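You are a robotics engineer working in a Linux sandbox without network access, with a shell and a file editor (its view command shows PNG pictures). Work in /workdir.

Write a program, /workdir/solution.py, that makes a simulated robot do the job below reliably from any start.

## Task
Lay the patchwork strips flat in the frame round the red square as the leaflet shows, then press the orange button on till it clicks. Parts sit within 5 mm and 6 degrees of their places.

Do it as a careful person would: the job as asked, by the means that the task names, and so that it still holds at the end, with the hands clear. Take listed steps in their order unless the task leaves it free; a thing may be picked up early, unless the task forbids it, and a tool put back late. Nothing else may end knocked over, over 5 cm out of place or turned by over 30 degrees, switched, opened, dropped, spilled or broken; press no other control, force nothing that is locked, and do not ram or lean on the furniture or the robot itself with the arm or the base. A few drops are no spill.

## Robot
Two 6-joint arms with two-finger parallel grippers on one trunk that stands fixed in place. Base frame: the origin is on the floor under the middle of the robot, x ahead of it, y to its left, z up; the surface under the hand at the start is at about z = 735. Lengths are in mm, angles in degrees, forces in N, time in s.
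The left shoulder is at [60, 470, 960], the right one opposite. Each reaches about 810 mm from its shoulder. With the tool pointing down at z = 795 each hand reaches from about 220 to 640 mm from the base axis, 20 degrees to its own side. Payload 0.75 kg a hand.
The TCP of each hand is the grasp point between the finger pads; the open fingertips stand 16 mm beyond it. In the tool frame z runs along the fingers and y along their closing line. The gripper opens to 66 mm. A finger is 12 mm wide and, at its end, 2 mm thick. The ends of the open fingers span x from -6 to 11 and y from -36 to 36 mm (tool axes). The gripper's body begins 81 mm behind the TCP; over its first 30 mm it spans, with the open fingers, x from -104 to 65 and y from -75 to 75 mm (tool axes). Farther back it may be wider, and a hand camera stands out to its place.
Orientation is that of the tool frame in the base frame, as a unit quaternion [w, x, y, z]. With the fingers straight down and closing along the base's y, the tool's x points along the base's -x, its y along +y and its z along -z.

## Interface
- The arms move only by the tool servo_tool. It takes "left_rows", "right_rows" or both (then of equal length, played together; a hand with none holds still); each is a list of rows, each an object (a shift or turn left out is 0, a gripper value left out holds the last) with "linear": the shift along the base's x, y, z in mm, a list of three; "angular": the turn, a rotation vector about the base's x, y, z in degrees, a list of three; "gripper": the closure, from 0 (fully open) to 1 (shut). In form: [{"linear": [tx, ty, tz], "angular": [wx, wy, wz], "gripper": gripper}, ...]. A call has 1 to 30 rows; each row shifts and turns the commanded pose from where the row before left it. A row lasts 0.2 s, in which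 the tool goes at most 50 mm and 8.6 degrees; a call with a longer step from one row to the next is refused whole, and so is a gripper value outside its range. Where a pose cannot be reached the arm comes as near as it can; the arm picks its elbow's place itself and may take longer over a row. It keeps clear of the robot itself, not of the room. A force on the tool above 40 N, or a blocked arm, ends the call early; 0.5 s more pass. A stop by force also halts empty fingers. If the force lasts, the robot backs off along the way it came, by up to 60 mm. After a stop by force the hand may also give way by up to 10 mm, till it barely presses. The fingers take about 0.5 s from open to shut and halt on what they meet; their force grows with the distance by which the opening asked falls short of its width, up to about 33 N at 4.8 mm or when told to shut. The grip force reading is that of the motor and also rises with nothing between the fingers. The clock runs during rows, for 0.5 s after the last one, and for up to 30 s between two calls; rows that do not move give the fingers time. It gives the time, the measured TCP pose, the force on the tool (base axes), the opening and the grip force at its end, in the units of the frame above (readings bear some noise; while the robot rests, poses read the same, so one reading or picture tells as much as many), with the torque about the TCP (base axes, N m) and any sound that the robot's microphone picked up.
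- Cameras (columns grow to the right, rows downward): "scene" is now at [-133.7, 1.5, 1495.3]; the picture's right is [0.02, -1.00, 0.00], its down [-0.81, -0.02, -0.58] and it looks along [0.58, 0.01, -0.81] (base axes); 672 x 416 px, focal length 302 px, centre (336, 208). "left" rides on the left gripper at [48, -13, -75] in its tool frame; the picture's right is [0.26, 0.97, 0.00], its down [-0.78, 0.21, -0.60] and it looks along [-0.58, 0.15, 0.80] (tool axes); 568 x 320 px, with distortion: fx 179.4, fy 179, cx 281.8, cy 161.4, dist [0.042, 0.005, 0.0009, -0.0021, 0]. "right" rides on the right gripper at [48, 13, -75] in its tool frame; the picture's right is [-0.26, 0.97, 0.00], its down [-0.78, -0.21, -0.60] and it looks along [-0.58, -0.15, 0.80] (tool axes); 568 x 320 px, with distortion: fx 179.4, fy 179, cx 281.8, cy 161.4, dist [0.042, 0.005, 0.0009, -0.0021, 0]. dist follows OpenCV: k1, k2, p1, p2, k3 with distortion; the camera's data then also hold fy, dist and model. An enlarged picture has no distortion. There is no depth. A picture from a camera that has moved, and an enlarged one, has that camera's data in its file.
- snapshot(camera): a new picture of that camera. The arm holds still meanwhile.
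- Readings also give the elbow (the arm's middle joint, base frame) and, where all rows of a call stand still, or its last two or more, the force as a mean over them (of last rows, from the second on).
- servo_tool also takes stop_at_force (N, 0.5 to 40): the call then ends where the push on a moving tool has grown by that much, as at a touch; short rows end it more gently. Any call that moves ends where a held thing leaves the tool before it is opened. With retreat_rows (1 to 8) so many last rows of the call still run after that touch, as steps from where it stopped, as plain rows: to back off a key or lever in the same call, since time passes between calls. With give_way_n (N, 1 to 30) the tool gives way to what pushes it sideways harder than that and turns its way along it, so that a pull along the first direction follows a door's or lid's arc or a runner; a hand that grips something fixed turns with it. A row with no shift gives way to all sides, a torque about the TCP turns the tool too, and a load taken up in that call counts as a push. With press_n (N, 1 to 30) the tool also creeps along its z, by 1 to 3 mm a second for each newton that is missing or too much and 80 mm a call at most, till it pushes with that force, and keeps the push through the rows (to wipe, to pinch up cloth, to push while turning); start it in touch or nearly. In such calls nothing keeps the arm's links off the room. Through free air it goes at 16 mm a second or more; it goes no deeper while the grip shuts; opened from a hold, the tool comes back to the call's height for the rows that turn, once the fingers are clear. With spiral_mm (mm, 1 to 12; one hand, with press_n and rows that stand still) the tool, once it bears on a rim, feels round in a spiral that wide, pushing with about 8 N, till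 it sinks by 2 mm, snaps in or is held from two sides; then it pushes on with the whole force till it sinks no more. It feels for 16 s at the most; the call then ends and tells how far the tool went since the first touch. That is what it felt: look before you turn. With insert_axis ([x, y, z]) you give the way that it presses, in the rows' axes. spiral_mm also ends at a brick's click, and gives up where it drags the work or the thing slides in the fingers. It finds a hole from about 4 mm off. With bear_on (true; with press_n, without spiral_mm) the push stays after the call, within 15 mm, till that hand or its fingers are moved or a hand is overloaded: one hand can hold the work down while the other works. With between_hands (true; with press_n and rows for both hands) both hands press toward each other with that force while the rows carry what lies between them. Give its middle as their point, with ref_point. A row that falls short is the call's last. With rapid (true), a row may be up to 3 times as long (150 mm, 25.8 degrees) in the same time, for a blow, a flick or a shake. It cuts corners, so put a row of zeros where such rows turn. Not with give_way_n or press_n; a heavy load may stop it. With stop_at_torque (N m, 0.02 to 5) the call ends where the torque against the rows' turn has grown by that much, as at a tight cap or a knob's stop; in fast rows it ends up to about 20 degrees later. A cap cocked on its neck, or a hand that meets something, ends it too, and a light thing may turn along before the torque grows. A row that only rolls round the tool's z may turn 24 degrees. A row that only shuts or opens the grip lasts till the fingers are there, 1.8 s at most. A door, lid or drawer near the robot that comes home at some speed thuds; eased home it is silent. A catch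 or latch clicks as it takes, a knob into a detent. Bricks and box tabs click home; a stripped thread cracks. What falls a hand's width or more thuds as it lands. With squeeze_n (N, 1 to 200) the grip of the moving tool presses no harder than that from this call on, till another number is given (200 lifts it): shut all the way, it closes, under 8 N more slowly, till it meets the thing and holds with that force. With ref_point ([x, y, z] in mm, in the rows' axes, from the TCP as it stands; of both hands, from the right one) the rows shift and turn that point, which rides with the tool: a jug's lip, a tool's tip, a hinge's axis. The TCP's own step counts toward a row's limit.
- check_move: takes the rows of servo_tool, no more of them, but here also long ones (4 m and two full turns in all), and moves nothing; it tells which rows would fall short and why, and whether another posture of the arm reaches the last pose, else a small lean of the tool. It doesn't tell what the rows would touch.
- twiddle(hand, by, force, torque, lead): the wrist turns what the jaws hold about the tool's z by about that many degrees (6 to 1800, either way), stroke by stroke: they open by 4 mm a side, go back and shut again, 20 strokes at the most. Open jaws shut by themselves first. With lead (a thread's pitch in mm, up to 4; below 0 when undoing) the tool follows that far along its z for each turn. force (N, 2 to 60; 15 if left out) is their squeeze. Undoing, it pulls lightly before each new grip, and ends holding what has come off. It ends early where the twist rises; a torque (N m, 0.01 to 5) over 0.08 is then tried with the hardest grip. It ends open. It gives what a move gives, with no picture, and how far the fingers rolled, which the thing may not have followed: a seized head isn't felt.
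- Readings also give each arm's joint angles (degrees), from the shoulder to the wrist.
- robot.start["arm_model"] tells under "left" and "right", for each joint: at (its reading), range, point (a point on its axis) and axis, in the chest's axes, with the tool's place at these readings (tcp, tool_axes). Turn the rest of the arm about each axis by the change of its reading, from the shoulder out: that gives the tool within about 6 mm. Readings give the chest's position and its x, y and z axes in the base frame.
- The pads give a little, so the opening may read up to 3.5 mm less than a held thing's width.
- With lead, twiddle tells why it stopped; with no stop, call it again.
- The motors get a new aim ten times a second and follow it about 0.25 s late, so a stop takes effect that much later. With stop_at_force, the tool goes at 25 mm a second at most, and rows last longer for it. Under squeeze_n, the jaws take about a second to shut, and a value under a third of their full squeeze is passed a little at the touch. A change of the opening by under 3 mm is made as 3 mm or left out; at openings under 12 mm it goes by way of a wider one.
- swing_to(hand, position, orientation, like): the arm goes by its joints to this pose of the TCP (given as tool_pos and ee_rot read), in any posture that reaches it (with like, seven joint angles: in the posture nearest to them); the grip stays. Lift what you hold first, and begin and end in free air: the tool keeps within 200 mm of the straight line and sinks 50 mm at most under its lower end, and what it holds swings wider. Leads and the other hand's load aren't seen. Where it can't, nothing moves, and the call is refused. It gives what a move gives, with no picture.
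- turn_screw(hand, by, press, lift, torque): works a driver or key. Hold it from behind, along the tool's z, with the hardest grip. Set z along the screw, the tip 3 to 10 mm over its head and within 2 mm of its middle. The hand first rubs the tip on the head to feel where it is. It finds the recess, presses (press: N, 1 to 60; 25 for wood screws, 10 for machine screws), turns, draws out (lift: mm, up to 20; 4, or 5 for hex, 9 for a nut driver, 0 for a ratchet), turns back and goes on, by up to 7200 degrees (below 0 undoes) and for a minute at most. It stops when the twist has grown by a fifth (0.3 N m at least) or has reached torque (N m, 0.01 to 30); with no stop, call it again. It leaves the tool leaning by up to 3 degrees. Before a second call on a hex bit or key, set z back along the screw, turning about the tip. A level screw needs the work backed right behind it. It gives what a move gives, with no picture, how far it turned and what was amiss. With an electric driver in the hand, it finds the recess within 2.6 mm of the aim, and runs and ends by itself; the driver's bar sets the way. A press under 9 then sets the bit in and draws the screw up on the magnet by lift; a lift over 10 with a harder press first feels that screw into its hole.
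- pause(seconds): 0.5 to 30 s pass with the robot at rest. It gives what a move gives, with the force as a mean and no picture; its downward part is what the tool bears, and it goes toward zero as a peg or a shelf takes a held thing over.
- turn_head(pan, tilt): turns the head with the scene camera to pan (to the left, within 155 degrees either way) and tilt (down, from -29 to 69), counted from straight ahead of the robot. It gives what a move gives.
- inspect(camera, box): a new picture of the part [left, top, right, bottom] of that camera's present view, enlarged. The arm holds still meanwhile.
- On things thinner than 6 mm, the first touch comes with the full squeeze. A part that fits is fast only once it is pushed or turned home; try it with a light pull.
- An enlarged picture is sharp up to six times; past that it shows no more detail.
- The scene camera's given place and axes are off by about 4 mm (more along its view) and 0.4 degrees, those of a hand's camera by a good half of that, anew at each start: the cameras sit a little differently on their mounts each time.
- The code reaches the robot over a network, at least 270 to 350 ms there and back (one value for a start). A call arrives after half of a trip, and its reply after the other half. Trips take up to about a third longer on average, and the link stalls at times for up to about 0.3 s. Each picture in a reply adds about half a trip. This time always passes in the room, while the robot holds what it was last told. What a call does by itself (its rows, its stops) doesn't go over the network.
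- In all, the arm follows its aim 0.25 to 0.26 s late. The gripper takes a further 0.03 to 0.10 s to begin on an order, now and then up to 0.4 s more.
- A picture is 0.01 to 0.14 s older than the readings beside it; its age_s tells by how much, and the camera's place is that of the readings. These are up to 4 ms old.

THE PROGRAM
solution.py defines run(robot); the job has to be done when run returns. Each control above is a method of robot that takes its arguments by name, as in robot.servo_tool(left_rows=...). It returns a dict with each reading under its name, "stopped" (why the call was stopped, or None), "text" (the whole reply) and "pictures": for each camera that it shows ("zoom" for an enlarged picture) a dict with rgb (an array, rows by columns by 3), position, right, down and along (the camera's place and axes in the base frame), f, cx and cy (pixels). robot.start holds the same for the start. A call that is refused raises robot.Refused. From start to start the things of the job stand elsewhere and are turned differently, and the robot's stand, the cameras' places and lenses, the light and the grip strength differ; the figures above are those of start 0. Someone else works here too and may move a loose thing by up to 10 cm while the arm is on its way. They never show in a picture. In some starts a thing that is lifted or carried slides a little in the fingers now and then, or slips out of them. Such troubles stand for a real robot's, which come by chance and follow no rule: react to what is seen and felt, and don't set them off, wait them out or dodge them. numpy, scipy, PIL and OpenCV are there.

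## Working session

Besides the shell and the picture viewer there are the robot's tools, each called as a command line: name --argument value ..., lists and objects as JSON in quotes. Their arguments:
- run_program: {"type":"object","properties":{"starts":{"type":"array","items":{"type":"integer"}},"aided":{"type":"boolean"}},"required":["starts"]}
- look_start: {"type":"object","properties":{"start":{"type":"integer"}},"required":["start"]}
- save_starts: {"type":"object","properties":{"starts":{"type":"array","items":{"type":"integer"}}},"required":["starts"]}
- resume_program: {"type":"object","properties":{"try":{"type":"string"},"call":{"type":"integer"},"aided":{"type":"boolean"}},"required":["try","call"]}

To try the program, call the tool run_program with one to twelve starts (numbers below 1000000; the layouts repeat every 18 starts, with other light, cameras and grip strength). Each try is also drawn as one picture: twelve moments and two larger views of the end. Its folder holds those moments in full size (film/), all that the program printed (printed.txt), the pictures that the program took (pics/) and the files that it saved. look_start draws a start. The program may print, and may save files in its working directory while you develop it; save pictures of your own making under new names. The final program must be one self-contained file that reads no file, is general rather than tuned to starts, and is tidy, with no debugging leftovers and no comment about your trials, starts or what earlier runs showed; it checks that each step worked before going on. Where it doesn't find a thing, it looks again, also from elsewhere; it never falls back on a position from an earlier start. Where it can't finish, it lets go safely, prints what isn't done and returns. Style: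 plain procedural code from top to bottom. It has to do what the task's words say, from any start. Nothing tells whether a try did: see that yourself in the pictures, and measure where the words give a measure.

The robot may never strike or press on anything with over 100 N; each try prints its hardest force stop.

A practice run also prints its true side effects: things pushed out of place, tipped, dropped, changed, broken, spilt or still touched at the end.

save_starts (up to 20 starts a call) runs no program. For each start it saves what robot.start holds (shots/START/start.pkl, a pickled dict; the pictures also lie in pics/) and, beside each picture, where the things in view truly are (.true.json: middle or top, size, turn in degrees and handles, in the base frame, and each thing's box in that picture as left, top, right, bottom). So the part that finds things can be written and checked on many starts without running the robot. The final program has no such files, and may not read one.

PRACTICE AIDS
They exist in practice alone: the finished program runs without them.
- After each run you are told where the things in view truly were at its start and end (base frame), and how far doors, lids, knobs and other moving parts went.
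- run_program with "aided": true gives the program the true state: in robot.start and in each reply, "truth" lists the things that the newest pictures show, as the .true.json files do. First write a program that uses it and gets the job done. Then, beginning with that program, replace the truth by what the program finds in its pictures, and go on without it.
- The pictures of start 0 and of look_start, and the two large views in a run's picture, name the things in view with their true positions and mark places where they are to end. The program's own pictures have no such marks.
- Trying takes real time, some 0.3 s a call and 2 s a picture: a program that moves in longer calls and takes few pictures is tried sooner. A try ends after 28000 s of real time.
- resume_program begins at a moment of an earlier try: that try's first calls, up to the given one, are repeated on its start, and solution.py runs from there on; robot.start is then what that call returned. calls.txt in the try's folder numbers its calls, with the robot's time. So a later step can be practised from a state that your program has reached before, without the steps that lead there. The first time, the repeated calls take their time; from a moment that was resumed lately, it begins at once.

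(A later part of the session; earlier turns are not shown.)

```bash
cd /workdir && cat src/c_survey* src/d_motion*
```

```text
# ---------------------------------------------------------------- finding things on the table

CELL = 2.5             # mm per cell of the plan view


def flat_spread(shift_mm, turn_deg):
    return np.diag([shift_mm, shift_mm, 0.0, 0.0, 0.0, turn_deg])


def own_spread(pose, shifts, turns):
    """A spread given in the axes of the pose."""
    return np.kron(np.eye(2), pose[:3, :3]) @ np.diag([*shifts, *turns])


def recentred(spread, pose, origin):
    """A spread of twists about the pose's origin, written as twists about another."""
    return np.r_[spread[:3] + np.cross(np.radians(spread[3:].T), origin - pose[:3, 3]).T, spread[3:]]


def plan_view(views):
    """The table from above: place, tint and fine texture of each cell."""
    fine = np.mgrid[190:880:CELL / 2, -680:680:CELL / 2, MAT_Z + 8:MAT_Z + 9][..., 0].transpose(1, 2, 0)
    colours = np.full(fine.shape, np.nan, np.float32)
    for view in views:
        colours = np.where(np.isnan(colours), colours_at(view, fine), colours)
    seen = ndimage.binary_erosion(np.isfinite(colours[..., 0]), iterations=4)
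    colours = np.nan_to_num(colours)
    light = ndimage.gaussian_filter(tint(colours)[..., 2], 0.5)
    detail = ndimage.uniform_filter(abs(light - ndimage.median_filter(light, 7)), 3)
    detail = ndimage.median_filter(detail[::2, ::2], 5)
    grain = np.percentile(detail[seen[::2, ::2]], 25)
    texture = (detail - 1.3 * grain) / (0.006 + 0.7 * grain)
    tints = tint(cv2.GaussianBlur(colours, (0, 0), 1.3))[::2, ::2]
    tints[..., :2] -= views[0]["grey"]
    return {"points": fine[::2, ::2], "tints": tints, "texture": texture, "seen": seen[::2, ::2]}


def filled(values, known):
    """The values, with the nearest known one in each cell that is not known."""
    return values[tuple(ndimage.distance_transform_edt(~known, return_distances=False, return_indices=True))]


def likeness(plan, colour):
    """How much each cell looks like the colour, be it paled by bright light or deepened by shade."""
    tints, own = plan["tints"][..., :2], np.array(TINTS[colour])
    size = np.linalg.norm(own)
    if size == 0:
        return bell(np.linalg.norm(tints, axis=-1), 0.11) * plan["seen"]
    share = tints @ own / size ** 2
    aside = np.linalg.norm(tints - share[..., None] * own, axis=-1)
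    return bell(aside, 0.04 + 0.14 * size) * ramp(share, 0.25, 0.65) * ramp(share, 2.0, 1.45) * plan["seen"]


def best_matches(plan, evidence, patches, yaws, count=1, bonus=0.0):
    """Poses at which a pattern of weighted patches (x, y, length, width, weight) fits the evidence best."""
    radius = int(max(np.hypot(abs(x) + a / 2, abs(y) + b / 2) for x, y, a, b, _ in patches) / CELL) + 1
    cells = np.mgrid[-radius:radius + 1, -radius:radius + 1, 0:1][..., 0].transpose(1, 2, 0) * CELL
    scores = []
    for yaw in yaws:
        local = apply(turn(z=-yaw), cells)
        kernel = np.zeros(local.shape[:2])
        for x, y, a, b, weight in patches:
            patch = ramp((abs(local[..., :2] - [x, y]) - [a / 2, b / 2]).max(-1), CELL / 2, -CELL / 2)
            kernel += weight * patch / patch.sum()
        scores.append(cv2.filter2D(evidence.astype(np.float32), -1, kernel, borderType=cv2.BORDER_CONSTANT))
    score, yaw = np.max(scores, 0) + bonus, np.array(yaws)[np.argmax(scores, 0)]
    found = []
    for _ in range(count):
        at = np.unravel_index(score.argmax(), score.shape)
        found.append((score[at], shift(*plan["points"][at][:2], MAT_Z) @ turn(z=yaw[at])))
        score[np.linalg.norm(plan["points"] - plan["points"][at], axis=-1) < 22] = -9
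    return found


def find_mat(views, plan, bodies):
    """Finds the dark mat, and returns the correction of the scene camera that its known shape gives."""
    mat, (a, b) = bodies["mat"], MAT
    light = filled(plan["tints"][..., 2], plan["seen"])
    relief = np.clip(light - ndimage.gaussian_filter(light, 6), -0.06, 0.06)
    border = [patch for side in (-1, 1) for out in (-1, 1) for patch in
              ((side * (a / 2 + 7 * out), 0, 12, b, out), (0, side * (b / 2 + 7 * out), a, 12, out))]
    fits = []
    for score, pose in best_matches(plan, relief * plan["seen"], border, np.arange(-12, 12.1, 1.0), 4):
        guess = dict(mat, pose=on_level(views[0], pose @ shift(z=8), MAT_Z))
        fits.append(dict(fit_body(views, guess, [], flat_spread(5, 0.6)), score=score))
    mat.update(pose=max(fits, key=lambda fit: fit["support"] * fit["score"])["pose"], sure=True)
    eye, spread = views[0]["pose"][:3, 3], np.diag([4, 4, 5, 0.3, 0.3, 0.3])
    slide = recentred(flat_spread(2, 0.2), mat["pose"], eye)
    unknowns, trusts = fit_edges([(view, mat, np.c_[-spread, slide]) for view in views], [], eye)
    mat["pose"] = about(eye, slide @ unknowns[6:]) @ mat["pose"]
    return about(eye, spread @ unknowns[:6]), support(trusts)


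def mat_grey(view, bodies):
    """The tint of the bare mat in a picture, or None if too little of it shows."""
    points = apply(bodies["mat"]["pose"], np.mgrid[-170:171:10, -430:431:10, 0:1].reshape(3, -1).T)
    points = points[np.isfinite(colours_at(view, points)[:, 0])]
    if bodies["frame"]["pose"] is not None:
        points = points[beyond(bodies["frame"], OUTER, points) > 10]
    points = points[~hidden(view["pose"][:3, 3], points, located(bodies) + view["covers"])]
    return np.median(tint(colours_at(view, points)), 0)[:2] if len(points) > 60 else None


def find_frame(views, plan, bodies):
    frame = bodies["frame"]
    walls = [patch for side in (-1, 1) for patch in
             ((side * 108, 0, 14, 230, 0.25), (0, side * 108, 230, 14, 0.25),
              (side * 135, 0, 12, 230, -0.15), (0, side * 130, 230, 12, -0.15))]
    off_mat = beyond(bodies["mat"], MAT / 2, plan["points"]) > 0
    _, pose = best_matches(plan, likeness(plan, "brown"), walls, np.arange(-44, 45, 2), bonus=-1.0 * off_mat)[0]
    fit = fit_body(views, dict(frame, pose=pose), [], flat_spread(4, 1.5))
    if fit["support"] < 0.3:
        raise Setback("the frame is not to be seen")
    return fit["pose"]


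def find_leaflet(plan, bodies):
    """The foot of the leaflet, by the two dark drawings in its lowest row."""
    behind = apply(inverse(bodies["mat"]["pose"]), plan["points"])[..., 0] - MAT[0] / 2
    light = plan["tints"][..., 2]
    dark = ramp(ndimage.maximum_filter(light, (1, 45)) - light, 0.3, 0.7) * plan["seen"] * (behind > 0)
    pattern = [(65, 0, 70, 85, 1), (60, -136, 70, 70, 1), (12, -65, 18, 220, -0.8),
               (65, -72, 70, 35, -0.5), (65, 60, 70, 16, -0.3), (60, -195, 70, 20, -0.4)]
    return best_matches(plan, dark, pattern, np.arange(-16, 17, 2), bonus=-1.0 * (behind < 0))[0][1] @ shift(z=-6)


def on_level(view, pose, z):
    """The pose slid along the line of sight to the height z."""
    sight = pose[:3, 3] - view["pose"][:3, 3]
    return shift(*sight * (z - pose[2, 3]) / sight[2]) @ pose


def ground_height(bodies, piece, point):
    """The height of what a piece would lie on with its middle at this point."""
    below = [other["pose"][2, 3] + THICK / 2 for other in pieces(bodies) if other["name"] != piece["name"]
             and other["pose"] is not None and other["sure"] and beyond(other, other["size"][:2] / 2, point) < 3]
    if beyond(bodies["frame"], INNER, point) < 0:
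        below.append(MAT_Z + FLOOR)
    return max(below + [MAT_Z if beyond(bodies["mat"], MAT / 2, point) < 0 else TABLE_Z])


def leaning_pose(bodies, piece, pose):
    """How the piece would come to rest on whatever lies below it."""
    foot, half = shift(*pose[:2, 3]) @ turn(z=yaw_of(pose)), piece["size"] / 2
    sole = np.mgrid[-1:1:41j, -1:1:15j, 0:1].reshape(3, -1).T * (half - 1.5)
    sole = sole[clearance(sole, [dict(piece, pose=np.eye(4))]) < -1]
    levels, normal = np.arange(TABLE_Z, MAT_Z + 45), Z
    for _ in range(3):
        under = sole * np.sqrt(1 - normal ** 2) - half[2] * normal * [1, 1, 0]
        points = apply(foot, under)
        inside = clearance(points[:, None] + levels[:, None] * Z, located(bodies, but=piece)) < 0.1
        floor = np.where(beyond(bodies["frame"], OUTER, points) < 0, MAT_Z + FLOOR, TABLE_Z)
        # The lowest plane that is above all these points.
        plane = linprog(Z, -(under + Z), -np.maximum((inside * levels).max(1), floor), bounds=(None, None)).x
        normal = unit(np.r_[-plane[:2].clip(-1, 1), 1])
    tilt = np.degrees(np.arccos(normal[2])) * unit(np.cross(Z, normal))
    pose = foot @ shift(z=plane[2] + half[2] / normal[2]) @ turn(*tilt)
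    return pose @ turn(z=np.degrees(np.arctan2(pose[2, 1], pose[2, 0] + 1e-3))) if piece["ring"] == 5 else pose


def loose_spread(view, piece, pose):
    """What one picture leaves open about a piece that may lean on something."""
    tip = min(8, 450 / piece["size"][0])
    spread = own_spread(pose, [2.5, 2.5, 0], [10, tip, tip / 2 + 1])
    spread[:3, 2] = 5 * unit(pose[:3, 3] - view["pose"][:3, 3])
    return spread


def corners_of(piece, pose):
    return apply(pose, corners(-piece["size"] / 2, piece["size"] / 2))


def lies_level(bodies, piece, pose):
    """Whether a piece can lie flat there, and does not hang over the mat's edge or reach into something."""
    edge = beyond(bodies["mat"], MAT / 2, np.r_[corners_of(piece, pose), [pose[:3, 3]]])
    tipping = edge[-1] > -4 and edge.min() < 3 and beyond(bodies["frame"], INNER, pose[:3, 3]) > 0
    section = np.mgrid[-0.5:0.5:21j, -0.5:0.5:5j, -0.5:0].reshape(3, -1).T * (piece["size"] - [1, 1, 6])
    section = section[clearance(section, [dict(piece, pose=np.eye(4))]) < 0]
    certain = [body for body in located(bodies, but=piece) if body["sure"]]
    return not tipping and clearance(apply(pose, section), certain).min() > -2.9


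def fit_lying(views, piece, pose, bodies):
    """Fits a piece near pose as lying flat, and failing that as lying aslant."""
    others = located(bodies, but=piece)
    length, _, thick = piece["size"]
    level = shift(*pose[:3, 3]) @ turn(z=yaw_of(pose))
    level = on_level(views[0], level, ground_height(bodies, piece, pose[:3, 3]) + thick / 2)
    flat = fit_body(views, dict(piece, pose=level), others,
                    own_spread(level, [4.5, 3, 0], [0, 0, 2 + 200 / length]))
    flat["sure"] = flat["support"] > 0.62 and lies_level(bodies, piece, flat["pose"])
    if flat["sure"]:
        return flat
    start = on_level(views[0], flat["pose"], level[2, 3] + 4)
    if piece["ring"] == 5:
        return dict(flat, pose=leaning_pose(bodies, piece, start))
    return dict(fit_body(views, dict(piece, pose=start), others, loose_spread(views[0], piece, start)), sure=False)


def tint_error(views, piece, pose, others):
    """How far the colour seen where the piece should be is from its own, in units of what is usual."""
    points = apply(pose, np.mgrid[-0.42:0.43:0.06, -0.25:0.26:0.125, 0.2:0.3].reshape(3, -1).T * piece["size"])
    own, errors = np.array(TINTS[piece["colour"]]), []
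    for view in views:
        colours = colours_at(view, points)
        colours[hidden(view["pose"][:3, 3], points + [0, 0, 5], others + view["covers"])] = np.nan
        tints = tint(colours.reshape(-1, 5, 3).mean(1))[:, :2] - view["grey"]
        errors += [e for e in np.linalg.norm(tints - own, axis=1) if np.isfinite(e)]
    return np.mean(errors) / (0.09 + 0.3 * np.linalg.norm(own)) if errors else 0.0


def find_piece(views, plan, bodies, piece, ruled_out):
    """Searches all the table but where the things ruled out are seen; returns the best fit or None."""
    others = located(bodies, but=piece)
    length, width, _ = piece["size"]
    evidence = likeness(plan, piece["colour"])
    local = apply(inverse(bodies["mat"]["pose"]), plan["points"])
    off_mat = beyond(bodies["mat"], MAT / 2, plan["points"])
    covered = np.zeros(evidence.shape, np.uint8)
    for body in ruled_out:
        for solid in body["solids"] if body["name"] != "mat" else []:
            shadow = [on_level(views[0], shift(*p), MAT_Z + 8)[:2, 3] for p in apply(body["pose"], solid["points"])]
            cells = np.rint((shadow - plan["points"][0, 0, :2]) / CELL).astype(np.int32)
            cv2.fillConvexPoly(covered, cv2.convexHull(cells[:, ::-1].copy()), 1)
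    if piece["colour"] in ("white", "cream"):
        on_wood = beyond(bodies["frame"], OUTER, plan["points"]) < 0
        bare = (off_mat < -7) & ~on_wood
        woven = ramp(plan["texture"] - on_wood, 0.3, 1.3)
        light = plan["tints"][..., 2]
        plain = bare & plan["seen"] & ~ndimage.binary_dilation(covered, iterations=4)
        usual = ndimage.median_filter(filled(light, plain), footprint=(np.indices((41, 41)) % 5).sum(0) == 0)
        evidence *= np.where(bare, ramp(light - usual, 0.15, 0.4) * (0.5 + 0.5 * woven), woven)
    evidence = evidence * (1 - covered)
    pattern = [(0, 0, length - 2, width - 2, 1)] + [patch for side in (-1, 1) for patch in (
        (side * (length / 2 + 13), 0, 8, width - 4, -0.3), (0, side * (width / 2 + 15), length, 6, -0.25))]
    bonus = -0.15 * ramp(off_mat, 0, 100) - 1.0 * ((off_mat > 140) | (local[..., 0] < -MAT[0] / 2 - 30))
    fits = []
    matches = best_matches(plan, evidence, pattern, np.arange(0, 360 / piece["turns"], 5), 3, bonus)
    for score, pose in matches:
        if score > max(0.15, matches[0][0] - 0.3):
            fit = fit_lying(views, piece, pose @ shift(z=8), bodies)
            fit["merit"] = fit["support"] + 0.5 * score - 0.2 * tint_error(views, piece, fit["pose"], others)
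            fit["score"] = score  # dev
            fits.append(fit)
    best = max(fits, key=lambda fit: fit["merit"], default=None)
    if best: best["all"] = sorted([round(f["merit"], 2) for f in fits])  # dev
    return best if best and best["merit"] > 0.45 else None


# ---------------------------------------------------------------- moving the arms

UPPER_ARM = np.hypot(60.0, 300.0)
CRANK = np.degrees(np.arctan2(60.0, 300.0))
FOREARM = 300.0
HAND = 199.8
DOWN = np.diag([-1.0, 1.0, -1.0, 1.0])
WIDEST = 66.0
TRUNK = np.array([178.0, 880.0])    # the gripper has to stay ahead of this x or above this z

# Joint angles within which the arm is at ease, and those it is not to be asked to pass.
EASY = np.array([[-150, -60, 56, -120, 30, -140], [150, 55, 150, 120, 105, 140]])
LIMITS = np.array([[-170, -95, 36, -165, 12, -165], [170, 67, 170, 165, 120, 165]])

# A joint rests short of its aim by its sag, and by its friction against the way it came.
FRICTION = np.array([0.15, 1.25, 0.38, 0.13, 0.18, 0.16])
SAG_SPREAD = np.array([0.12, 0.3, 0.3, 0.3, 0.6, 0.2])
WANDER = np.diag([0.8, 0.8, 1.2, 0.13, 0.13, 0.13])    # mm and degrees by which the aim itself strays
SHOULDER = np.eye(6)[1]
SHOULDER_STIFFNESS = 2950.0                            # N mm per degree


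def joint_angles(arm, poses):
    """Joint angles for an array of tool poses, with the elbow up; out of reach the arm is straight."""
    wrist = poses[..., :3, 3] - HAND * poses[..., :3, 2] - arm["shoulder"]
    far = np.linalg.norm(wrist, axis=-1)
    waist = np.arctan2(wrist[..., 1], wrist[..., 0])
    bend = np.arccos(np.clip((far ** 2 - UPPER_ARM ** 2 - FOREARM ** 2) / (2 * UPPER_ARM * FOREARM), -1, 1))
    lift = np.arccos(wrist[..., 2] / far) - np.arctan2(FOREARM * np.sin(bend), UPPER_ARM + FOREARM * np.cos(bend))
    side = np.stack([-np.sin(waist), np.cos(waist), 0 * waist], -1)
    along = np.cross(side, Z) * np.sin(lift + bend)[..., None] + Z * np.cos(lift + bend)[..., None]
    M = np.stack([np.cross(side, along), side, along], -2) @ poses[..., :3, :3]
    angles = [waist, lift, bend, np.arctan2(M[..., 1, 2], M[..., 0, 2]),
              np.arccos(np.clip(M[..., 2, 2], -1, 1)), np.arctan2(M[..., 2, 1], -M[..., 2, 0])]
    return np.degrees(np.stack(angles, -1)) + [0, -CRANK, CRANK, 0, 0, 0]


def tool_pose(arm, q):
    elbow = shift(*arm["shoulder"]) @ turn(z=q[0]) @ turn(y=q[1]) @ shift(60, 0, 300) @ turn(y=q[2])
    return elbow @ shift(z=FOREARM) @ turn(z=q[3]) @ turn(y=q[4]) @ turn(z=q[5]) @ shift(z=HAND)


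def take_readings(arm, reply):
    w, x, y, z = reply[arm["name"] + "_ee_rot"]
    arm["read"] = shift(*reply[arm["name"] + "_tool_pos"])
    arm["read"][:3, :3] = Rotation.from_quat([x, y, z, w]).as_matrix()
    arm["opening"] = reply[arm["name"] + "_opening"]
    arm["force"] = np.array(reply[arm["name"] + "_contact_force"])
    arm["clicks"] += any(sound in str(reply.get("heard")) for sound in ("click", "snap"))


def forget_sag(arm):
    """Starts afresh from the pose that is read, when the commanded one is not known."""
    arm["command"] = arm["read"]
    arm["doubt"][:6, :6] += (10 * WANDER) ** 2


def make_arm(robot, name, side):
    arm = {"robot": robot, "name": name, "side": side, "shoulder": np.array([60.0, 470.0 * side, 960.0]),
           "sightings": [], "grey": np.zeros(2), "held": None, "clicks": 0, "usual support": 0.0,
           "friction": FRICTION, "doubt": np.diag(np.r_[np.zeros(6), 0.15 * FRICTION] ** 2)}
    take_readings(arm, robot.start)
    arm["given camera"] = arm["camera"] = inverse(arm["read"]) @ as_view(robot.start["pictures"][name])["pose"]
    forget_sag(arm)
    return arm


def send(arm, commands, opening=None, may_stop=False):
    """Plays commanded poses as rows; false if the arm could not follow them all."""
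    rows = []
    for command in commands:
        twist = twist_between(arm["command"], command)
        parts = int(max(np.linalg.norm(twist[:3]) / 49, np.linalg.norm(twist[3:]) / 8.5)) + 1
        rows += [{"linear": (twist[:3] / parts).tolist(), "angular": (twist[3:] / parts).tolist()}] * parts
        arm["command"] = command
    if opening is not None:
        rows[0] = dict(rows[0], gripper=float(np.clip(1 - opening / WIDEST, 0, 1)))
    for first in range(0, len(rows), 30):
        reply = arm["robot"].servo_tool(**{arm["name"] + "_rows": rows[first:first + 30]})
        take_readings(arm, reply)
        if reply["stopped"] or "out of reach" in reply["text"]:
            note("SHORT", [line[50:170] for line in reply["text"].splitlines() if "reach" in line])  # dev
            forget_sag(arm)
            if reply["stopped"] and not may_stop:
                raise Setback(reply["stopped"])
            return False
    return True


def joint_loads(arm, pose):
    """Factors on the joints' friction: that of the shoulder grows with the reach."""
    return 1 + SHOULDER * (np.linalg.norm((pose[:3, 3] - arm["shoulder"])[:2]) - 500) / 650


def learn_lag(arm, goal, way, stuck, travel):
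    """Kalman update of the tool's sag and the joints' friction, from how far a move has missed its joint angles."""
    pose = tool_pose(arm, goal)
    jacobian = 100 * np.array([twist_between(pose, tool_pose(arm, goal + nudge)) for nudge in np.eye(6) / 100]).T
    # A joint that has hardly gone anywhere may lag by more than it seems to.
    drift = np.c_[jacobian * (SAG_SPREAD * min(travel / 60, 1) + 0.06 * stuck), (0.25 + min(travel / 25, 2)) * WANDER]
    noise = np.c_[jacobian * (abs(way) < 1), WANDER]
    effect, doubt = np.c_[np.eye(6), -jacobian * way * joint_loads(arm, pose)], arm["doubt"]
    doubt[:6, :6] += drift @ drift.T
    gain = doubt @ effect.T @ inverse(effect @ doubt @ effect.T + noise @ noise.T)
    doubt -= gain @ effect @ doubt
    sag, friction = np.split(gain @ twist_between(pose, arm["read"]), 2)
    arm["friction"] = np.clip(arm["friction"] + friction, 0.6 * FRICTION, 1.5 * FRICTION)
    # Rows count from the last command, so taking it to lie lower makes the next ones allow for the sag.
    arm["command"] = moved(pose, sag)


def follow(arm, poses, opening=None, free=True):
    """Leads the read pose through poses, aiming each joint past its goal by its friction."""
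    q = joint_angles(arm, np.array([arm["read"], *poses]))
    way, turned_at, aims = np.zeros(6), q[0], []
    for before, after, pose in zip(q, q[1:], poses):
        turned_at = np.where(way * (after - before) < 0, before, turned_at)
        way = np.clip(way + (after - before) / 0.08, -1, 1)
        aims.append(after + arm["friction"] * way * joint_loads(arm, pose))
    if send(arm, [tool_pose(arm, aim) for aim in aims + 3 * aims[-1:] + [q[-1]]], opening) and free:
        gone = way * (joint_angles(arm, arm["read"]) - turned_at)
        learn_lag(arm, q[-1], way, gone < 0.1, np.linalg.norm(q[-1] - q[0]))


def line(start, end, step):
    twist = twist_between(start, end)
    count = int(max(np.linalg.norm(twist[:3]) / step, np.linalg.norm(twist[3:]) / 6, 1)) + 1
    return [moved(start, twist * (k + 1) / count) for k in range(count)]


def error_near(arm, pose):
    """The twist from the read to the true tool pose, by the sightings of the hand in like postures."""
    if not arm["sightings"]:
        return np.zeros(6)
    twists = np.array([twist for _, twist in arm["sightings"]])
    apart = np.array([np.linalg.norm(twist_between(seen, pose) * [1, 1, 1, 3, 3, 1]) for seen, _ in arm["sightings"]])
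    return twists[-1] if apart[-1] < 60 else np.average(twists, 0, (50 + apart) ** -4.0)


def true_pose(arm):
    return moved(arm["read"], error_near(arm, arm["read"]))


def strain(arm, poses):
    """How near an array of poses takes the joints to their limits or the gripper to the trunk: 0 at ease, 1 there."""
    joints = (joint_angles(arm, poses)[..., None, :] - EASY) / (LIMITS - EASY)
    worst = np.maximum(joints.max((-1, -2)), 0)
    near = poses[..., 0, 3] < TRUNK[0] + 170
    room = (points_at(poses[near], gripper_points(0)[48:80])[..., ::2] - TRUNK).max(-1).min(-1)
    worst[near] = np.maximum(worst[near], 1 - room / 15)
    return worst


def go_straight(arm, goal, step=8.0, within=99.0, opening=None, free=True):
    """Moves the tool along a line, and corrects a few times till it is within so many millimetres."""
    target = moved(goal, -error_near(arm, arm["read"]))
    if strain(arm, target[None])[0] > 1.6:
        raise Setback("out of reach")
    for _ in range(7):
        height = arm["read"][2, 3]
        follow(arm, line(arm["read"], target, step), opening, free)
        miss = twist_between(target, arm["read"])
        note("      miss", miss, arm["force"][2])  # dev
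        if np.linalg.norm(miss) < within:
            return
        if free and miss[2] > 2.5 and height - arm["read"][2, 3] < 0.4 and arm["force"][2] > 7:
            send(arm, [shift(z=8 + 2 * miss[2]) @ arm["command"]] * 3)
            forget_sag(arm)
            raise Setback("the hand has come down on something")
        within *= 1.15
    if np.linalg.norm(miss) > 8:
        raise Setback("the hand does not get where it should")


def line_up(arm, goal):
    """Hovers just above the goal, at a point from which the shoulder alone will bring the tool down to it."""
    target = moved(goal, -error_near(arm, arm["read"]))
    above = tool_pose(arm, joint_angles(arm, target) - 0.65 * SHOULDER)
    slope = (target - above)[:3, 3]
    for within in np.linspace(0.5, 1.4, 12):
        follow(arm, line(arm["read"], above, 3))
        miss = (arm["read"] - target)[:3, 3]
        note("      line", miss - slope * miss[2] / slope[2], miss[2])  # dev
        if np.linalg.norm(miss - slope * miss[2] / slope[2]) < within:
            return


def bear_down(arm, force):
    """Lowers the tool and leans on it, gradually, with up to so many newtons, then eases off.

    Most of the arm's give is in its shoulder; with only that joint aimed too low, the tool does not skid.
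    """
    q = joint_angles(arm, arm["read"])
    give = SHOULDER * np.linalg.norm((arm["read"][:3, 3] - arm["shoulder"])[:2]) / SHOULDER_STIFFNESS
    send(arm, [tool_pose(arm, q + min(push, force) * give) for push in np.arange(4, force + 5, 1.5)], may_stop=True)
    send(arm, [arm["read"]], may_stop=True)


def set_fingers(arm, opening):
    send(arm, [arm["command"]] * 3, opening)


def as_numbers(pose):
    """Place, yaw, pitch and roll of a tool pose, counted from pointing down."""
    return np.r_[pose[:3, 3], Rotation.from_matrix((pose @ DOWN)[:3, :3]).as_euler("ZYX", degrees=True)]


def as_poses(numbers):
    poses = np.tile(np.eye(4), (len(numbers), 1, 1))
    poses[:, :3, :3] = Rotation.from_euler("ZYX", numbers[:, 3:], degrees=True).as_matrix()
    poses[:, :3, 3] = numbers[:, :3]
    return poses @ DOWN


def points_at(poses, points):
    """The points as each of an array of poses carries them."""
    return points @ poses[..., :3, :3].swapaxes(-1, -2) + poses[..., None, :3, 3]


def routes(start, end, stops):
    """Ways from start to end: turning either way round, on the move or at one of the stops."""
    for laps in (-1, 0, 1):
        last = end + [0, 0, 0, 360 * laps, 0, 0]
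        if abs(last[3] - start[3]) < 345:
            yield [start, last]
            for stop in [start[:2], end[:2], *stops]:
                for shares in ((0.5, 0.5), (0.1, 0.9)):
                    yield [start, *(np.r_[stop, (start + share * (last - start))[2:]] for share in shares), last]


def travel(job, arm, goal, opening=None):
    """Goes from one pose above the table to another by the shortest way that the arm can follow."""
    mat, points = job["bodies"]["mat"], gripper_points(arm["opening"])
    load = np.zeros((1, 3))
    if arm["held"]:
        points, load = np.r_[points, corners_of(arm["held"], arm["grip"])], arm["grip"][None, :3, 3]
    errors = error_near(arm, arm["read"]), error_near(arm, goal)
    stops = [[x, y * arm["side"]] for x in (340, 410, 480, 550) for y in (120, 220, 320)]
    ways = []
    for route in routes(as_numbers(true_pose(arm)), as_numbers(goal), stops):
        counts = [int(max(np.linalg.norm((b - a)[:3]) / 32, np.linalg.norm((b - a)[3:]) / 7.5)) + 1
                  for a, b in zip(route, route[1:])]
        poses = as_poses(np.concatenate([np.linspace(a, b, n + 1)[1:] for a, b, n in zip(route, route[1:], counts)]))
        reads = moved(poses, -np.mean(errors, 0))
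        faults = (ramp(strain(arm, reads), 1.0, 1.6).sum() + (abs(np.diff(joint_angles(arm, reads), axis=0)) > 30).sum()
                  + ramp(clearance(points_at(poses, points), [job["bodies"]["leaflet"]]).min(1), 10, -10).sum())
        brink = ramp(apply(inverse(mat["pose"]), points_at(poses, load))[..., 0] + MAT[0] / 2, 40, 0).sum()
        ways.append((len(poses) + 100 * faults + 3 * brink * bool(arm["held"]), faults, poses))
    _, faults, poses = min(ways, key=lambda way: way[0])
    note("    travel", len(poses), faults)  # dev
    if faults > 3 and goal[2, 3] < MAT_Z + 200:
        raise Setback("no way there")
    follow(arm, [moved(pose, -error) for pose, error in zip(poses, np.linspace(*errors, len(poses) + 1)[1:])], opening)


def parking_pose(arm):
    return shift(220, 490 * arm["side"], 1070) @ DOWN
```

```bash
cd /workdir && cat src/e_look* src/f_plan*
```

```text
# ---------------------------------------------------------------- keeping track of the table and the hands


def arm_cover(arm):
    """The gripper and forearm, as a body that hides things from the scene camera."""
    tool, q = true_pose(arm), joint_angles(arm, arm["read"])
    forearm = apply(inverse(turn(z=q[3]) @ turn(y=q[4]) @ turn(z=q[5]) @ shift(z=HAND)),
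                    corners([-30, -35, -FOREARM], [30, 35, 20]))
    solids = [convex(points, 3.0, shortest=999) for points in [forearm, *(corners(*box) for box in GRIPPER_BOXES)]]
    return [{"name": "arm", "pose": tool, "solids": solids},
            {"name": "fingers", "pose": tool, "solids": finger_solids(arm["opening"], 1.5)}]


def zoom(job, point, factor):
    """An enlarged picture of the scene round a point."""
    scene = job["scene"]
    size = np.array(scene["rgb"].shape[1::-1])
    half = size / 2 / factor
    middle = np.clip(project(scene, point), half, size - half)
    reply = job["robot"].inspect(camera="scene", box=np.r_[middle - half, middle + half].astype(int).tolist())
    covers = [cover for arm in job["arms"] for cover in arm_cover(arm)]
    return dict(as_view(reply["pictures"]["zoom"]), pose=scene["pose"], grey=scene["grey"], covers=covers)


def hand_view(job, arm):
    """A picture of the hand's camera, placed where the hand is thought to be."""
    view = as_view(job["robot"].snapshot(camera=arm["name"])["pictures"][arm["name"]])
    arm["read"] = view["pose"] @ inverse(arm["given camera"])
    tool = true_pose(arm)
    if arm["held"]:
        arm["held"]["pose"] = tool @ arm["grip"]
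    view.update(pose=tool @ arm["camera"], covers=arm_cover(arm)[1:])
    grey = mat_grey(view, job["bodies"])
    arm["grey"] = view["grey"] = arm["grey"] if grey is None else grey
    return view


def fingertips(arm, pose):
    return {"name": "fingers", "colour": "grey", "pose": pose, "solids": fingertip_solids(arm["opening"])}


def place_of(bodies, piece):
    return bodies["frame"]["pose"] @ piece["place"]


def in_frame(bodies, piece):
    return piece["pose"] is not None and beyond(bodies["frame"], OUTER, piece["pose"][:3, 3]) < 0


def move_frame(job, pose):
    """Notes a new pose of the frame, and takes along what lies in it."""
    bodies = job["bodies"]
    change = pose @ inverse(bodies["frame"]["pose"])
    for piece in pieces(bodies):
        if in_frame(bodies, piece) and all(arm["held"] is not piece for arm in job["arms"]):
            piece["pose"] = change @ piece["pose"]
    bodies["frame"]["pose"] = pose


def track_frame(job, view, least):
    """Follows a small shift of the frame, and returns the share of its edges that agree."""
    bodies = job["bodies"]
    fit = fit_body([view], bodies["frame"], located(bodies), flat_spread(6, 1.5))
    note("    frame", twist_between(bodies["frame"]["pose"], fit["pose"])[[0, 1, 5]], fit["support"])  # dev
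    if fit["support"] < least:
        raise Setback("the frame is not where it was")
    move_frame(job, fit["pose"])
    return fit["support"]


def locate_hand(job, arm, doubt, piece=None, guesses=None):
    """Looks with both cameras where the hand truly is, and with it a piece that it holds or is near.

    guesses() lists the piece's possible poses as (pose, spread, favour). Returns the best of them, fitted.
    """
    bodies = job["bodies"]
    near = hand_view(job, arm)
    tool = true_pose(arm)
    origin = tool[:3, 3]
    at_frame = beyond(bodies["frame"], OUTER, origin) < 15
    far = zoom(job, bodies["frame"]["pose"][:3, 3] + 20 * Z if at_frame else origin - 25 * Z, 4.8)
    if at_frame:
        track_frame(job, far, 0.78 * bodies["frame"]["usual support"])
    dev_case(job, arm, piece, doubt, near, far, guesses)  # dev
    hand, still = doubt * np.diag([2, 2, 2, 0.7, 0.7, 0.7]), np.zeros((6, 6))
    marks = [(near, body, np.c_[-hand, still]) for body in located(bodies, but=piece) if body["sure"]]
    marks.append((dict(far, covers=far["covers"][::2]), fingertips(arm, tool), np.c_[hand, still]))
    fits = []
    for number, (pose, spread, favour) in enumerate(guesses() if piece else [(tool, still, 0)]):
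        own = np.c_[hand if arm["held"] else still, recentred(spread, pose, origin)]
        links = [(near, dict(piece, pose=pose), own - np.c_[hand, still]),
                 (far, dict(piece, pose=pose), own)] if piece else []
        unknowns, trusts = fit_edges(marks + links, located(bodies), origin)
        fits.append({"tool": moved(tool, hand @ unknowns[:6]), "pose": about(origin, own @ unknowns) @ pose,
                     "marks": support(trusts[:len(marks)]), "support": support(trusts[-2:]),
                     "favour": favour, "guess": number})
        fits[-1]["trusts"] = trusts  # dev
    best = max(fits, key=lambda fit: fit["support"] + 0.5 * fit["marks"] + fit["favour"])
    dev_look(job, arm, piece, tool, near, far, fits, best, len(marks))  # dev
    if piece and best["support"] < 0.3:
        piece["stale"] = True
        raise Setback(f"the {piece['name']} is not where it should be")
    if best["marks"] < 0.6 * arm["usual support"]:
        raise Setback("the table does not look as it did")
    arm["sightings"].append((arm["read"], twist_between(arm["read"], best["tool"])))
    if piece:
        piece["pose"] = best["pose"]
    return dict(best, views=[dict(near, pose=best["tool"] @ arm["camera"], covers=arm_cover(arm)[1:]), far])


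def calibrate(job, arm):
    """Learns how the camera sits on the hand by the outline of the fingers, then where the hand truly is."""
    links = []
    for x, y, height, opening in ((0, 400, 200, 66), (-60, 300, 140, 45), (-40, 200, 110, 30)):
        above = job["bodies"]["mat"]["pose"] @ shift(x, y * arm["side"], height)
        travel(job, arm, above @ turn(z=-50 * arm["side"]) @ DOWN, opening)
        view = dict(hand_view(job, arm), pose=arm["camera"], covers=[])
        links.append((view, fingertips(arm, np.eye(4)), -2.5 * np.eye(6, 3)))
    unknowns, trusts = fit_edges(links, [], 0 * X)
    note("mount", 2.5 * unknowns, support(trusts))  # dev
    arm["camera"] = shift(*2.5 * unknowns) @ arm["camera"]
    for doubt in (3.5, 2.0, 3.5, 2.0):
        agreement = locate_hand(job, arm, doubt)["marks"]
        if agreement > 0.45 and doubt < 3:
            arm["usual support"] = agreement
            return
    arm["sightings"].clear()
    raise Setback(f"the {arm['name']} hand's camera does not show the table as expected")


def roll_of(pose):
    return np.degrees(np.arctan2(pose[2, 1], pose[2, 2]))


def resting(piece):
    """The piece's pose without its roll about its own length."""
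    return piece["pose"] @ turn(x=-roll_of(piece["pose"]))


def flat_pose(bodies, piece, pose):
    x, y, _ = pose[:3, 3]
    return shift(x, y, ground_height(bodies, piece, pose[:3, 3]) + piece["size"][2] / 2) @ turn(z=yaw_of(pose))


def rise_of(bodies, piece):
    """How far the piece's corners are, at most, from where they would be if it lay flat."""
    flat = flat_pose(bodies, piece, piece["pose"])
    return abs(corners_of(piece, piece["pose"]) - corners_of(piece, flat))[:, 2].max()


def ways_to_lie(bodies, piece):
    """How a piece may lie near its noted pose: aslant, flat, on its side, or in its place with one end up."""
    pose, length = piece["pose"], piece["size"][0]
    flat, is_strip = flat_pose(bodies, piece, pose), piece["turns"] == 2
    firm = own_spread(flat, [2, 2, 0.6], [2, 0, 0.5 + 100 / length])
    loose = own_spread(resting(piece), [3, 3, 3.5], [10, min(8, 400 / length), 1 + 150 / length])
    ways = [(pose, loose, 0)] + [(pose @ turn(x=90), loose, -0.02)] * (is_strip and not piece["sure"])
    if not near_place(bodies, piece) and not lies_level(bodies, piece, flat):
        return ways + [(leaning_pose(bodies, piece, pose), 0.5 * loose, 0.1)]
    ways += [(flat, firm, 0.17)] + [(flat @ shift(z=(WIDTH - THICK) / 2) @ turn(x=90), firm, 0.1)] * is_strip
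    if is_strip and near_place(bodies, piece):
        lift = WALL - FLOOR - 1.5 if piece["ring"] == len(RINGS) else THICK
        ways += [(flat @ shift(z=lift / 2) @ turn(y=end * np.degrees(lift / length)), firm, 0.12) for end in (-1, 1)]
    return ways


def look_at_lying(job, arm, piece, doubt):
    """Finds out from two sides how a piece lies; one that does not seem to lie flat gets a second look."""
    bodies = job["bodies"]
    for _ in range(2):
        fit = locate_hand(job, arm, doubt, piece, lambda: ways_to_lie(bodies, piece))
        if abs(roll_of(piece["pose"])) > 135:
            piece["pose"] = piece["pose"] @ turn(x=180)
        piece["sure"] = rise_of(bodies, piece) < 3
        if piece["sure"]:
            piece["pose"] = flat_pose(bodies, piece, piece["pose"])
            break
    allowed = min(3.3 + 0.3 * piece["tries"], 4.8)
    piece["laid"] = piece["sure"] and near_place(bodies, piece) and misfit(bodies, piece).max() < allowed
    return fit


def ways_to_sit(arm):
    """How the held piece may sit in the fingers: about as it was taken, or after a slide."""
    tool, pose = true_pose(arm), arm["held"]["pose"]
    pads = tool @ shift(3, 0, TIP - 3)
    spreads = own_spread(tool, [1.2, 0.6, 0.8], [1, 1, 0.8]), own_spread(tool, [6, 0.6, 2.5], [1, 6, 0.8])
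    return [(pose, recentred(spread, pads, pose[:3, 3]), favour) for spread, favour in zip(spreads, (0.14, 0))]


def look_at_held(job, arm, doubt):
    """Finds out where the hand is and how the piece sits in its fingers."""
    fit = locate_hand(job, arm, doubt, arm["held"], lambda: ways_to_sit(arm))
    arm["grip"] = inverse(fit["tool"]) @ fit["pose"]


def table_views(job):
    return [zoom(job, apply(job["bodies"]["mat"]["pose"], [0, y, 0]), 2.6) for y in (305, -305)]


def first_look(job):
    """Finds the mat and the leaflet, and learns the scene camera's true place and colour cast."""
    robot, bodies = job["robot"], job["bodies"]
    robot.turn_head(pan=0, tilt=50)
    scene = job["scene"] = as_view(robot.snapshot(camera="scene")["pictures"]["scene"])
    views = [zoom(job, np.array([440, y, MAT_Z]), 2.2) for y in (300, -300)]
    plan = plan_view(views)
    grey = np.median(plan["tints"][plan["seen"]], 0)[:2]
    correction, agreement = find_mat([dict(view, grey=grey) for view in views], plan, bodies)
    note("mat", twist_between(scene["pose"], correction @ scene["pose"]), agreement)  # dev
    if agreement < 0.3:
        raise Setback("the mat is not to be seen")
    scene["pose"] = correction @ scene["pose"]
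    scene["grey"] = np.mean([mat_grey(view, bodies) for view in views], 0)
    bodies["leaflet"]["pose"] = find_leaflet(plan, bodies)


def has_changed(plan, before, piece):
    """Whether the spot where a piece lay looks different now."""
    spot = (beyond(piece, piece["size"][:2] / 2 + 3, plan["points"]) < 0) & plan["seen"] & before["seen"]
    change = (plan["tints"] - before["tints"])[spot] * [1, 1, 0.5]
    return not spot.any() or np.mean(np.linalg.norm(change, axis=1) > 0.09) > 0.04


def near_place(bodies, piece):
    """Whether a strip lies about in its place, so that a push will right it, or the square or button is on the pin."""
    if piece["pose"] is None:
        return False
    off = inverse(place_of(bodies, piece)) @ piece["pose"]
    if piece["turns"] > 2:
        return np.linalg.norm(off[:3, 3]) < 4.5 and off[2, 2] > 0.9
    return np.linalg.norm(off[:3, 3]) < 16 and abs(off[0, 0]) > 0.97 and off[2, 2] > 0.8


def misfit(bodies, piece):
    """How far a piece sticks out of its place: outward, at either end, and upward."""
    local = apply(inverse(place_of(bodies, piece)) @ piece["pose"], piece["solids"][0]["points"])
    ways = np.array([Y, X, -X, Z]).T
    return (local @ ways).max(0) - (piece["solids"][0]["points"] @ ways).max(0)


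def follow_laid(bodies, views, piece):
    """Follows a shift of a piece that lies in the frame; false if it is not seen there though nothing hides it."""
    others, yaw = located(bodies, but=piece), 0.3 + 50 / piece["size"][0]
    spine = apply(piece["pose"], np.linspace([-0.45, 0, 0.5], [0.45, 0, 0.5], 10) * piece["size"])
    if hidden(views[-1]["pose"][:3, 3], spine, others).mean() > 0.45:
        return True
    fit = fit_body(views, piece, others, flat_spread(1.3, yaw))
    if piece["turns"] == 2 and any(lies_level(bodies, piece, piece["pose"] @ shift(x)) for x in (-7, 7)):
        slid = fit_body(views, piece, others, own_spread(piece["pose"], [6, 1.5, 0], [0, 0, yaw]))
        if slid["support"] > fit["support"] + 0.02 and lies_level(bodies, piece, slid["pose"]):
            fit = slid
    seen = fit["support"] > 0.2 and tint_error(views, piece, fit["pose"], others) < 1.2
    if len(views) == 1 and (fit["support"] < 0.4 or not seen): note("  weak", piece["name"], fit["support"], seen)  # dev
    if seen:
        piece["pose"] = fit["pose"]
    return seen


def look_round(job):
    """Brings the poses of the frame and of all pieces up to date; those not found have none."""
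    bodies, frame = job["bodies"], job["bodies"]["frame"]
    views = table_views(job)
    plan = plan_view(views)
    pose = find_frame(views, plan, bodies)
    frame.update(sure=True, pose=pose if frame["pose"] is None else frame["pose"])
    move_frame(job, pose @ turn(z=90 * round((yaw_of(frame["pose"]) - yaw_of(pose)) / 90)))
    close = zoom(job, pose[:3, 3], 5.2)
    frame["usual support"] = track_frame(job, close, 0.4)
    for piece in pieces(bodies):
        if piece["laid"] and piece["pose"] is None:
            piece.update(pose=place_of(bodies, piece), sure=True)
    for piece in pieces(bodies)[::-1]:
        stale = piece.pop("stale", None)
        if near_place(bodies, piece):
            stale = not follow_laid(bodies, [close], piece)
        elif stale is None and piece["pose"] is not None:
            stale = has_changed(plan, job["plan"], piece)
        if stale:
            piece["pose"] = None
    job["plan"] = plan
    search(views, plan, bodies)
    dev_round(job, close)  # dev


def search(views, plan, bodies):
    """Looks for the pieces whose poses are not known: the long ones first, and the pale ones last."""
    for piece in sorted(pieces(bodies), key=lambda p: (p["colour"] in ("white", "cream"), -p["size"][0])):
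        if piece["pose"] is not None:
            continue
        fits = [find_piece(views, plan, bodies, piece, located(bodies))]
        if piece["tries"] and not (fits[0] and fits[0]["sure"]):
            # What has been in a hand may have come to lie on other pieces.
            alike = [body for body in located(bodies) if "size" not in body or body["colour"] == piece["colour"]]
            fits.append(find_piece(views, plan, bodies, piece, alike))
        if any(fits):
            fit = max(filter(None, fits), key=lambda fit: fit["merit"])
            piece.update(pose=fit["pose"], sure=fit["sure"], laid=piece["laid"] and fit["sure"])
            if piece["tries"] or not fit["sure"] or BOT.n > 12: note("  found", piece["name"], fit["pose"][:3, 3], fit["sure"], fit["support"], np.array(fit["all"]), dev_err(piece, fit["pose"]))  # dev


def search_from_above(job, piece):
    """Flies the hands' cameras over the table for a piece that the scene camera does not show."""
    bodies = job["bodies"]
    for arm in job["arms"]:
        for x, y in ((-80, 420), (40, 300), (-80, 120)):
            above = bodies["mat"]["pose"] @ shift(x, y * arm["side"], 200)
            travel(job, arm, above @ turn(y=-10) @ DOWN, WIDEST)
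            views = locate_hand(job, arm, 2.5)["views"][:1]
            search(views, plan_view(views), bodies)
            if piece["pose"] is not None:
                return
        travel(job, arm, parking_pose(arm))
    raise Setback(f"the {piece['name']} is nowhere to be seen")

# ---------------------------------------------------------------- choosing grips and resting spots

HIGH_GRIP = 7.0        # a strip is laid held this far down its sides, so the fingers stay above its neighbours
DEEP_GRIP = 11.5
REGRIP = 3.5           # what it costs to set a piece down on the way, against awkward grips
TIPPED = 40.0          # a strip let go at this roll falls flat
WORK_X = 410.0         # how far ahead both hands reach all of the frame
OVERHANG = 28.0        # by which the frame may stand out over the mat's edge


def grips_on(piece):
    """Ways to hold a piece: tool poses in its axes, whether they are fit for laying it, and their costs."""
    length, _, thick = piece["size"]
    strip = piece["turns"] == 2
    grips = []
    for depth in (HIGH_GRIP, DEEP_GRIP) if strip else (min(DEEP_GRIP, thick - 3.5),):
        room = min(length / 2 - 12, 36 if depth == HIGH_GRIP else 72) * strip
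        for lean in range(-35, 50, 7):
            pose = turn(y=-lean) @ DOWN
            pads = apply(pose, [3, 0, TIP - 3])[0]
            lowest = apply(pose, finger_points(0, [0]))[..., 2].min()
            for along in np.unique(np.clip(np.arange(-72, 73, 12), -room, room)):
                cost = 0.5 * (lean / 25) ** 2 + 0.5 * (along / 28) ** 2 + lean / 100
                cost = 4 * cost if not strip else 0.6 * cost - 0.3 if depth == DEEP_GRIP else cost
                for yaw in np.arange(0, 360, 360 / piece["turns"]):
                    grips.append((turn(z=yaw) @ shift(along - pads, 0, thick / 2 - depth - lowest) @ pose,
                                  depth == HIGH_GRIP or not strip, cost))
    return [np.array(column) for column in zip(*grips)]


def pose_cost(arm, poses, opening=0.0, obstacles=()):
    """How awkward each of an array of tool poses is for the arm, and how tight; infinite if impossible."""
    error = np.mean([twist for _, twist in arm["sightings"]], 0)
    worst = np.maximum(*(strain(arm, shift(z=hover) @ moved(poses, -error)) for hover in (0, 35)))
    possible = worst < 1.15
    cost = np.where(possible, worst ** 2 + 3 * worst ** 6, np.inf)
    if len(obstacles) and possible.any():
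        points, bulk = points_at(poses[possible], gripper_points(opening)), gripper_points(opening)[:, 2] < -50
        fixed = [body for body in obstacles if body["name"] in ("mat", "leaflet")]
        room = np.minimum(clearance(points, obstacles), points[..., 2] - TABLE_Z) - 8 * bulk
        tight = (np.maximum(3 - room.min(-1), 0) / 2.5) ** 2
        cost[possible] += np.where(clearance(points[:, bulk], fixed).min(-1) < 8, np.inf, tight)
    return cost


def opening_for(piece):
    return piece["size"][1] + (13 if piece["sure"] and piece["turns"] == 2 else 18)


def frame_goal(bodies):
    """Where the frame is to be drawn to for the work, as near as the mat allows."""
    frame = bodies["frame"]["pose"]
    room = (inverse(bodies["mat"]["pose"]) @ frame)[0, 3] + MAT[0] / 2 - OUTER + OVERHANG
    return frame @ shift(-np.clip(frame[0, 3] - WORK_X, 0, max(room, 0)))


def lane(start, end):
    """The space that the frame sweeps between two poses."""
    box = corners([-OUTER, -OUTER, -10], [OUTER, OUTER, 40])
    solid = convex(np.r_[apply(start, box), apply(end, box)], shortest=999)
    return {"name": "lane", "pose": np.eye(4), "solids": [solid]}


def spots_on_work(bodies, piece):
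    """Poses on top of the laid pieces and clear of the pin, where a piece can go from one hand to the other."""
    top = bodies["frame"]["pose"] @ shift(z=FLOOR + THICK + piece["size"][2] / 2)
    spots = np.array([top @ turn(z=yaw) @ shift(along, aside + piece["size"][1] / 2)
                      for yaw in range(0, 360, 30) for along in (-20, 0, 20) for aside in (15, 35)])
    laid = [other for other in located(bodies, but=piece) if other.get("laid")]
    return spots[clearance(points_at(spots, corners([-18, -8, -14], [18, 8, -13])), laid).max(1) < 1]


def free_spots(bodies, piece, keep_clear, random):
    """Poses at which the piece could lie flat with room round it, and how unwelcome each is."""
    mat, count = bodies["mat"], 30000
    local = random.uniform([-MAT[0] / 2, -MAT[1] / 2 - 100, 0], [MAT[0] / 2 + 60, MAT[1] / 2 + 100, 0], (count, 3))
    spots = as_poses(np.c_[apply(mat["pose"], local), random.uniform(0, 180, count), np.zeros((count, 2))]) @ DOWN
    half = piece["size"] / 2
    ends = points_at(spots, corners(-half, half)[::2])
    edge = beyond(mat, MAT / 2, ends)
    on_mat, on_table = edge.max(1) < -8, (edge.min(1) > 15) & (edge.max(1) < 110)
    on_mat &= beyond(bodies["frame"], OUTER, spots[:, :3, 3]) > 0
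    on_table &= beyond(mat, MAT / 2, spots[:, :3, 3]) > 25
    spots[:, 2, 3] = np.where(on_mat, MAT_Z, TABLE_Z) + half[2]
    brink = apply(inverse(mat["pose"]), ends)[..., 0].min(1) + MAT[0] / 2
    usable = (on_mat | on_table) & (brink > 8)
    spots, cost = spots[usable], (1.0 * on_table + 0.5 * ramp(brink, 50, 0))[usable]
    spine = points_at(spots, np.linspace(-1, 1, int(half[0] / 8) + 1)[:, None] * (half[0] - half[1]) * X)
    room = clearance(spine, [b for b in located(bodies, but=piece) if b is not mat] + keep_clear).min(1)
    room = np.minimum(room, clearance(spine, [bodies["leaflet"]]).min(1) - 35) - 1.3 * half[1]
    spots, cost = spots[room > 15], (cost + ramp(room, 28, 12))[room > 15]
    # Only spots near the middle are in reach of both hands, so more of those are kept.
    kept = np.argsort((30 + abs(spots[:, 1, 3])) ** 2 * random.random(len(spots)))[:300]
    extra = spots_on_work(bodies, piece) if piece["sure"] and not keep_clear else spots[:0]
    spots, cost = np.r_[spots[kept], extra], np.r_[cost[kept], np.full(len(extra), 1.2)]
    for earlier in piece["rests"]:
        cost += 6 * ramp(np.linalg.norm(spots[:, :3, 3] - earlier, axis=1), 50, 20)
    return spots, cost


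def on_side(piece):
    return piece.get("felt on side", piece["turns"] == 2 and abs(roll_of(piece["pose"])) > 50)


def quarter_roll(bodies, piece):
    """For a strip on its side, its roll by which it has tipped away from the mat's nearest edge; else 0."""
    sides = beyond(bodies["mat"], MAT / 2, apply(resting(piece), [Y, -Y]))
    return 0 if not on_side(piece) else -90 if sides[0] > sides[1] else 90


def plan_move(job, piece, frame_pose, keep_clear):
    """The first move on the best way of a piece to its place; with spaces to keep clear, a move out of them."""
    bodies, arms = job["bodies"], job["arms"]
    others, opening = located(bodies, but=piece), opening_for(piece)
    grips, fit_to_lay, grip_cost = grips_on(piece)
    flips = np.array([turn(z=yaw) for yaw in np.arange(0, 360, 360 / piece["turns"])])[:, None]
    roll = quarter_roll(bodies, piece)
    flat, random = piece["sure"] and not roll, np.random.default_rng(piece["tries"])

    # The fingers may also come down aslant: the piece rolls square to them as they shut.
    slants = np.array([0, -8, 8, -16, 16, -24, 24])
    takes = np.array([turn(x=slant) @ grips for slant in slants])
    take = np.array([pose_cost(arm, resting(piece) @ takes, opening, others) for arm in arms])
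    # After tries that failed, chance has a say, so that the same one is not repeated.
    take += (slants[:, None] / 12) ** 2 + grip_cost + 0.5 * max(piece["tries"] - 2, 0) * random.random(take.shape)
    if piece["turns"] == 2:
        take[:, 1 if piece["sure"] or roll else 0:, fit_to_lay] = np.inf
        take[:, :, ~fit_to_lay] += 2 * bool(roll)
    place = frame_pose @ piece["place"]
    lay = np.array([pose_cost(arm, shift(z=5) @ place @ flips @ grips, opening, [bodies["mat"], bodies["leaflet"]])
                    for arm in arms])
    lay[:, :, ~fit_to_lay | (points_at(grips, gripper_points(0)[48:])[..., 2].min(1) < 22)] = np.inf

    options = []
    direct = take[:, 0] + lay.min(1) + (0 if flat and not keep_clear else np.inf)
    a, g = np.unravel_index(direct.argmin(), direct.shape)
    options.append((direct[a, g], a, g, "frame", piece["place"] @ flips[lay[a, :, g].argmin(), 0]))
    if direct.min() > REGRIP:
        spots, spot_cost = free_spots(bodies, piece, keep_clear, random)
        there = np.array([pose_cost(arm, spots[:, None] @ grips) for arm in arms]) + grip_cost
        onward = lay.min(1)[:, None]
        for _ in range(3):
            rest = spot_cost + REGRIP + (there + onward).min((0, 2))
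            down = (there - grip_cost + rest[:, None]).min(1, initial=np.inf)
            down = down.reshape(len(arms), -1, len(flips)).min(2).repeat(len(flips), 1)
            onward = np.minimum(onward, down[:, None])
        rest = np.minimum(rest, 50) + np.linalg.norm(spots[:, :3, 3] - piece["pose"][:3, 3], axis=1) / 400
        tipped = shift(z=4) @ turn(x=TIPPED * np.sign(roll)) if roll else np.eye(4)
        ends = spots[:, None] @ flips[:, 0] @ tipped
        for a, arm in enumerate(arms):
            chosen = np.argsort(take[a].min(0))[:np.isfinite(take[a].min(0)).sum()]
            tools = ends[:, :, None] @ turn(x=-roll) @ grips[chosen]
            total = take[a].min(0)[chosen] + rest[:, None, None] + np.zeros(tools.shape[:3])
            best = np.unravel_index(np.argsort(total + pose_cost(arm, tools), axis=None)[:1500], total.shape)
            totals = total[best] + pose_cost(arm, tools[best], opening, others)
            options += [(cost, a, chosen[k], "mat", inverse(bodies["mat"]["pose"]) @ ends[n, f])
                        for cost, n, f, k in sorted(zip(totals, *best))[:1]]
    cost, a, g, base, end = min(options, key=lambda option: option[0])
    note("PLAN", piece["name"], arms[a]["name"], base, "cost", cost, "direct", direct.min(), "grip", as_numbers(grips[g])[[0, 3, 4]], "slant", slants[take[a, :, g].argmin()], "roll", roll, (bodies[base]["pose"] @ end)[:2, 3])  # dev
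    if np.isinf(cost):
        raise Setback(f"the {piece['name']} is out of reach")
    slant = take[a, :, g].argmin() * (base == "mat")
    return {"arm": arms[a], "take": takes[slant, g], "roll": roll, "base": bodies[base], "end": end}
```

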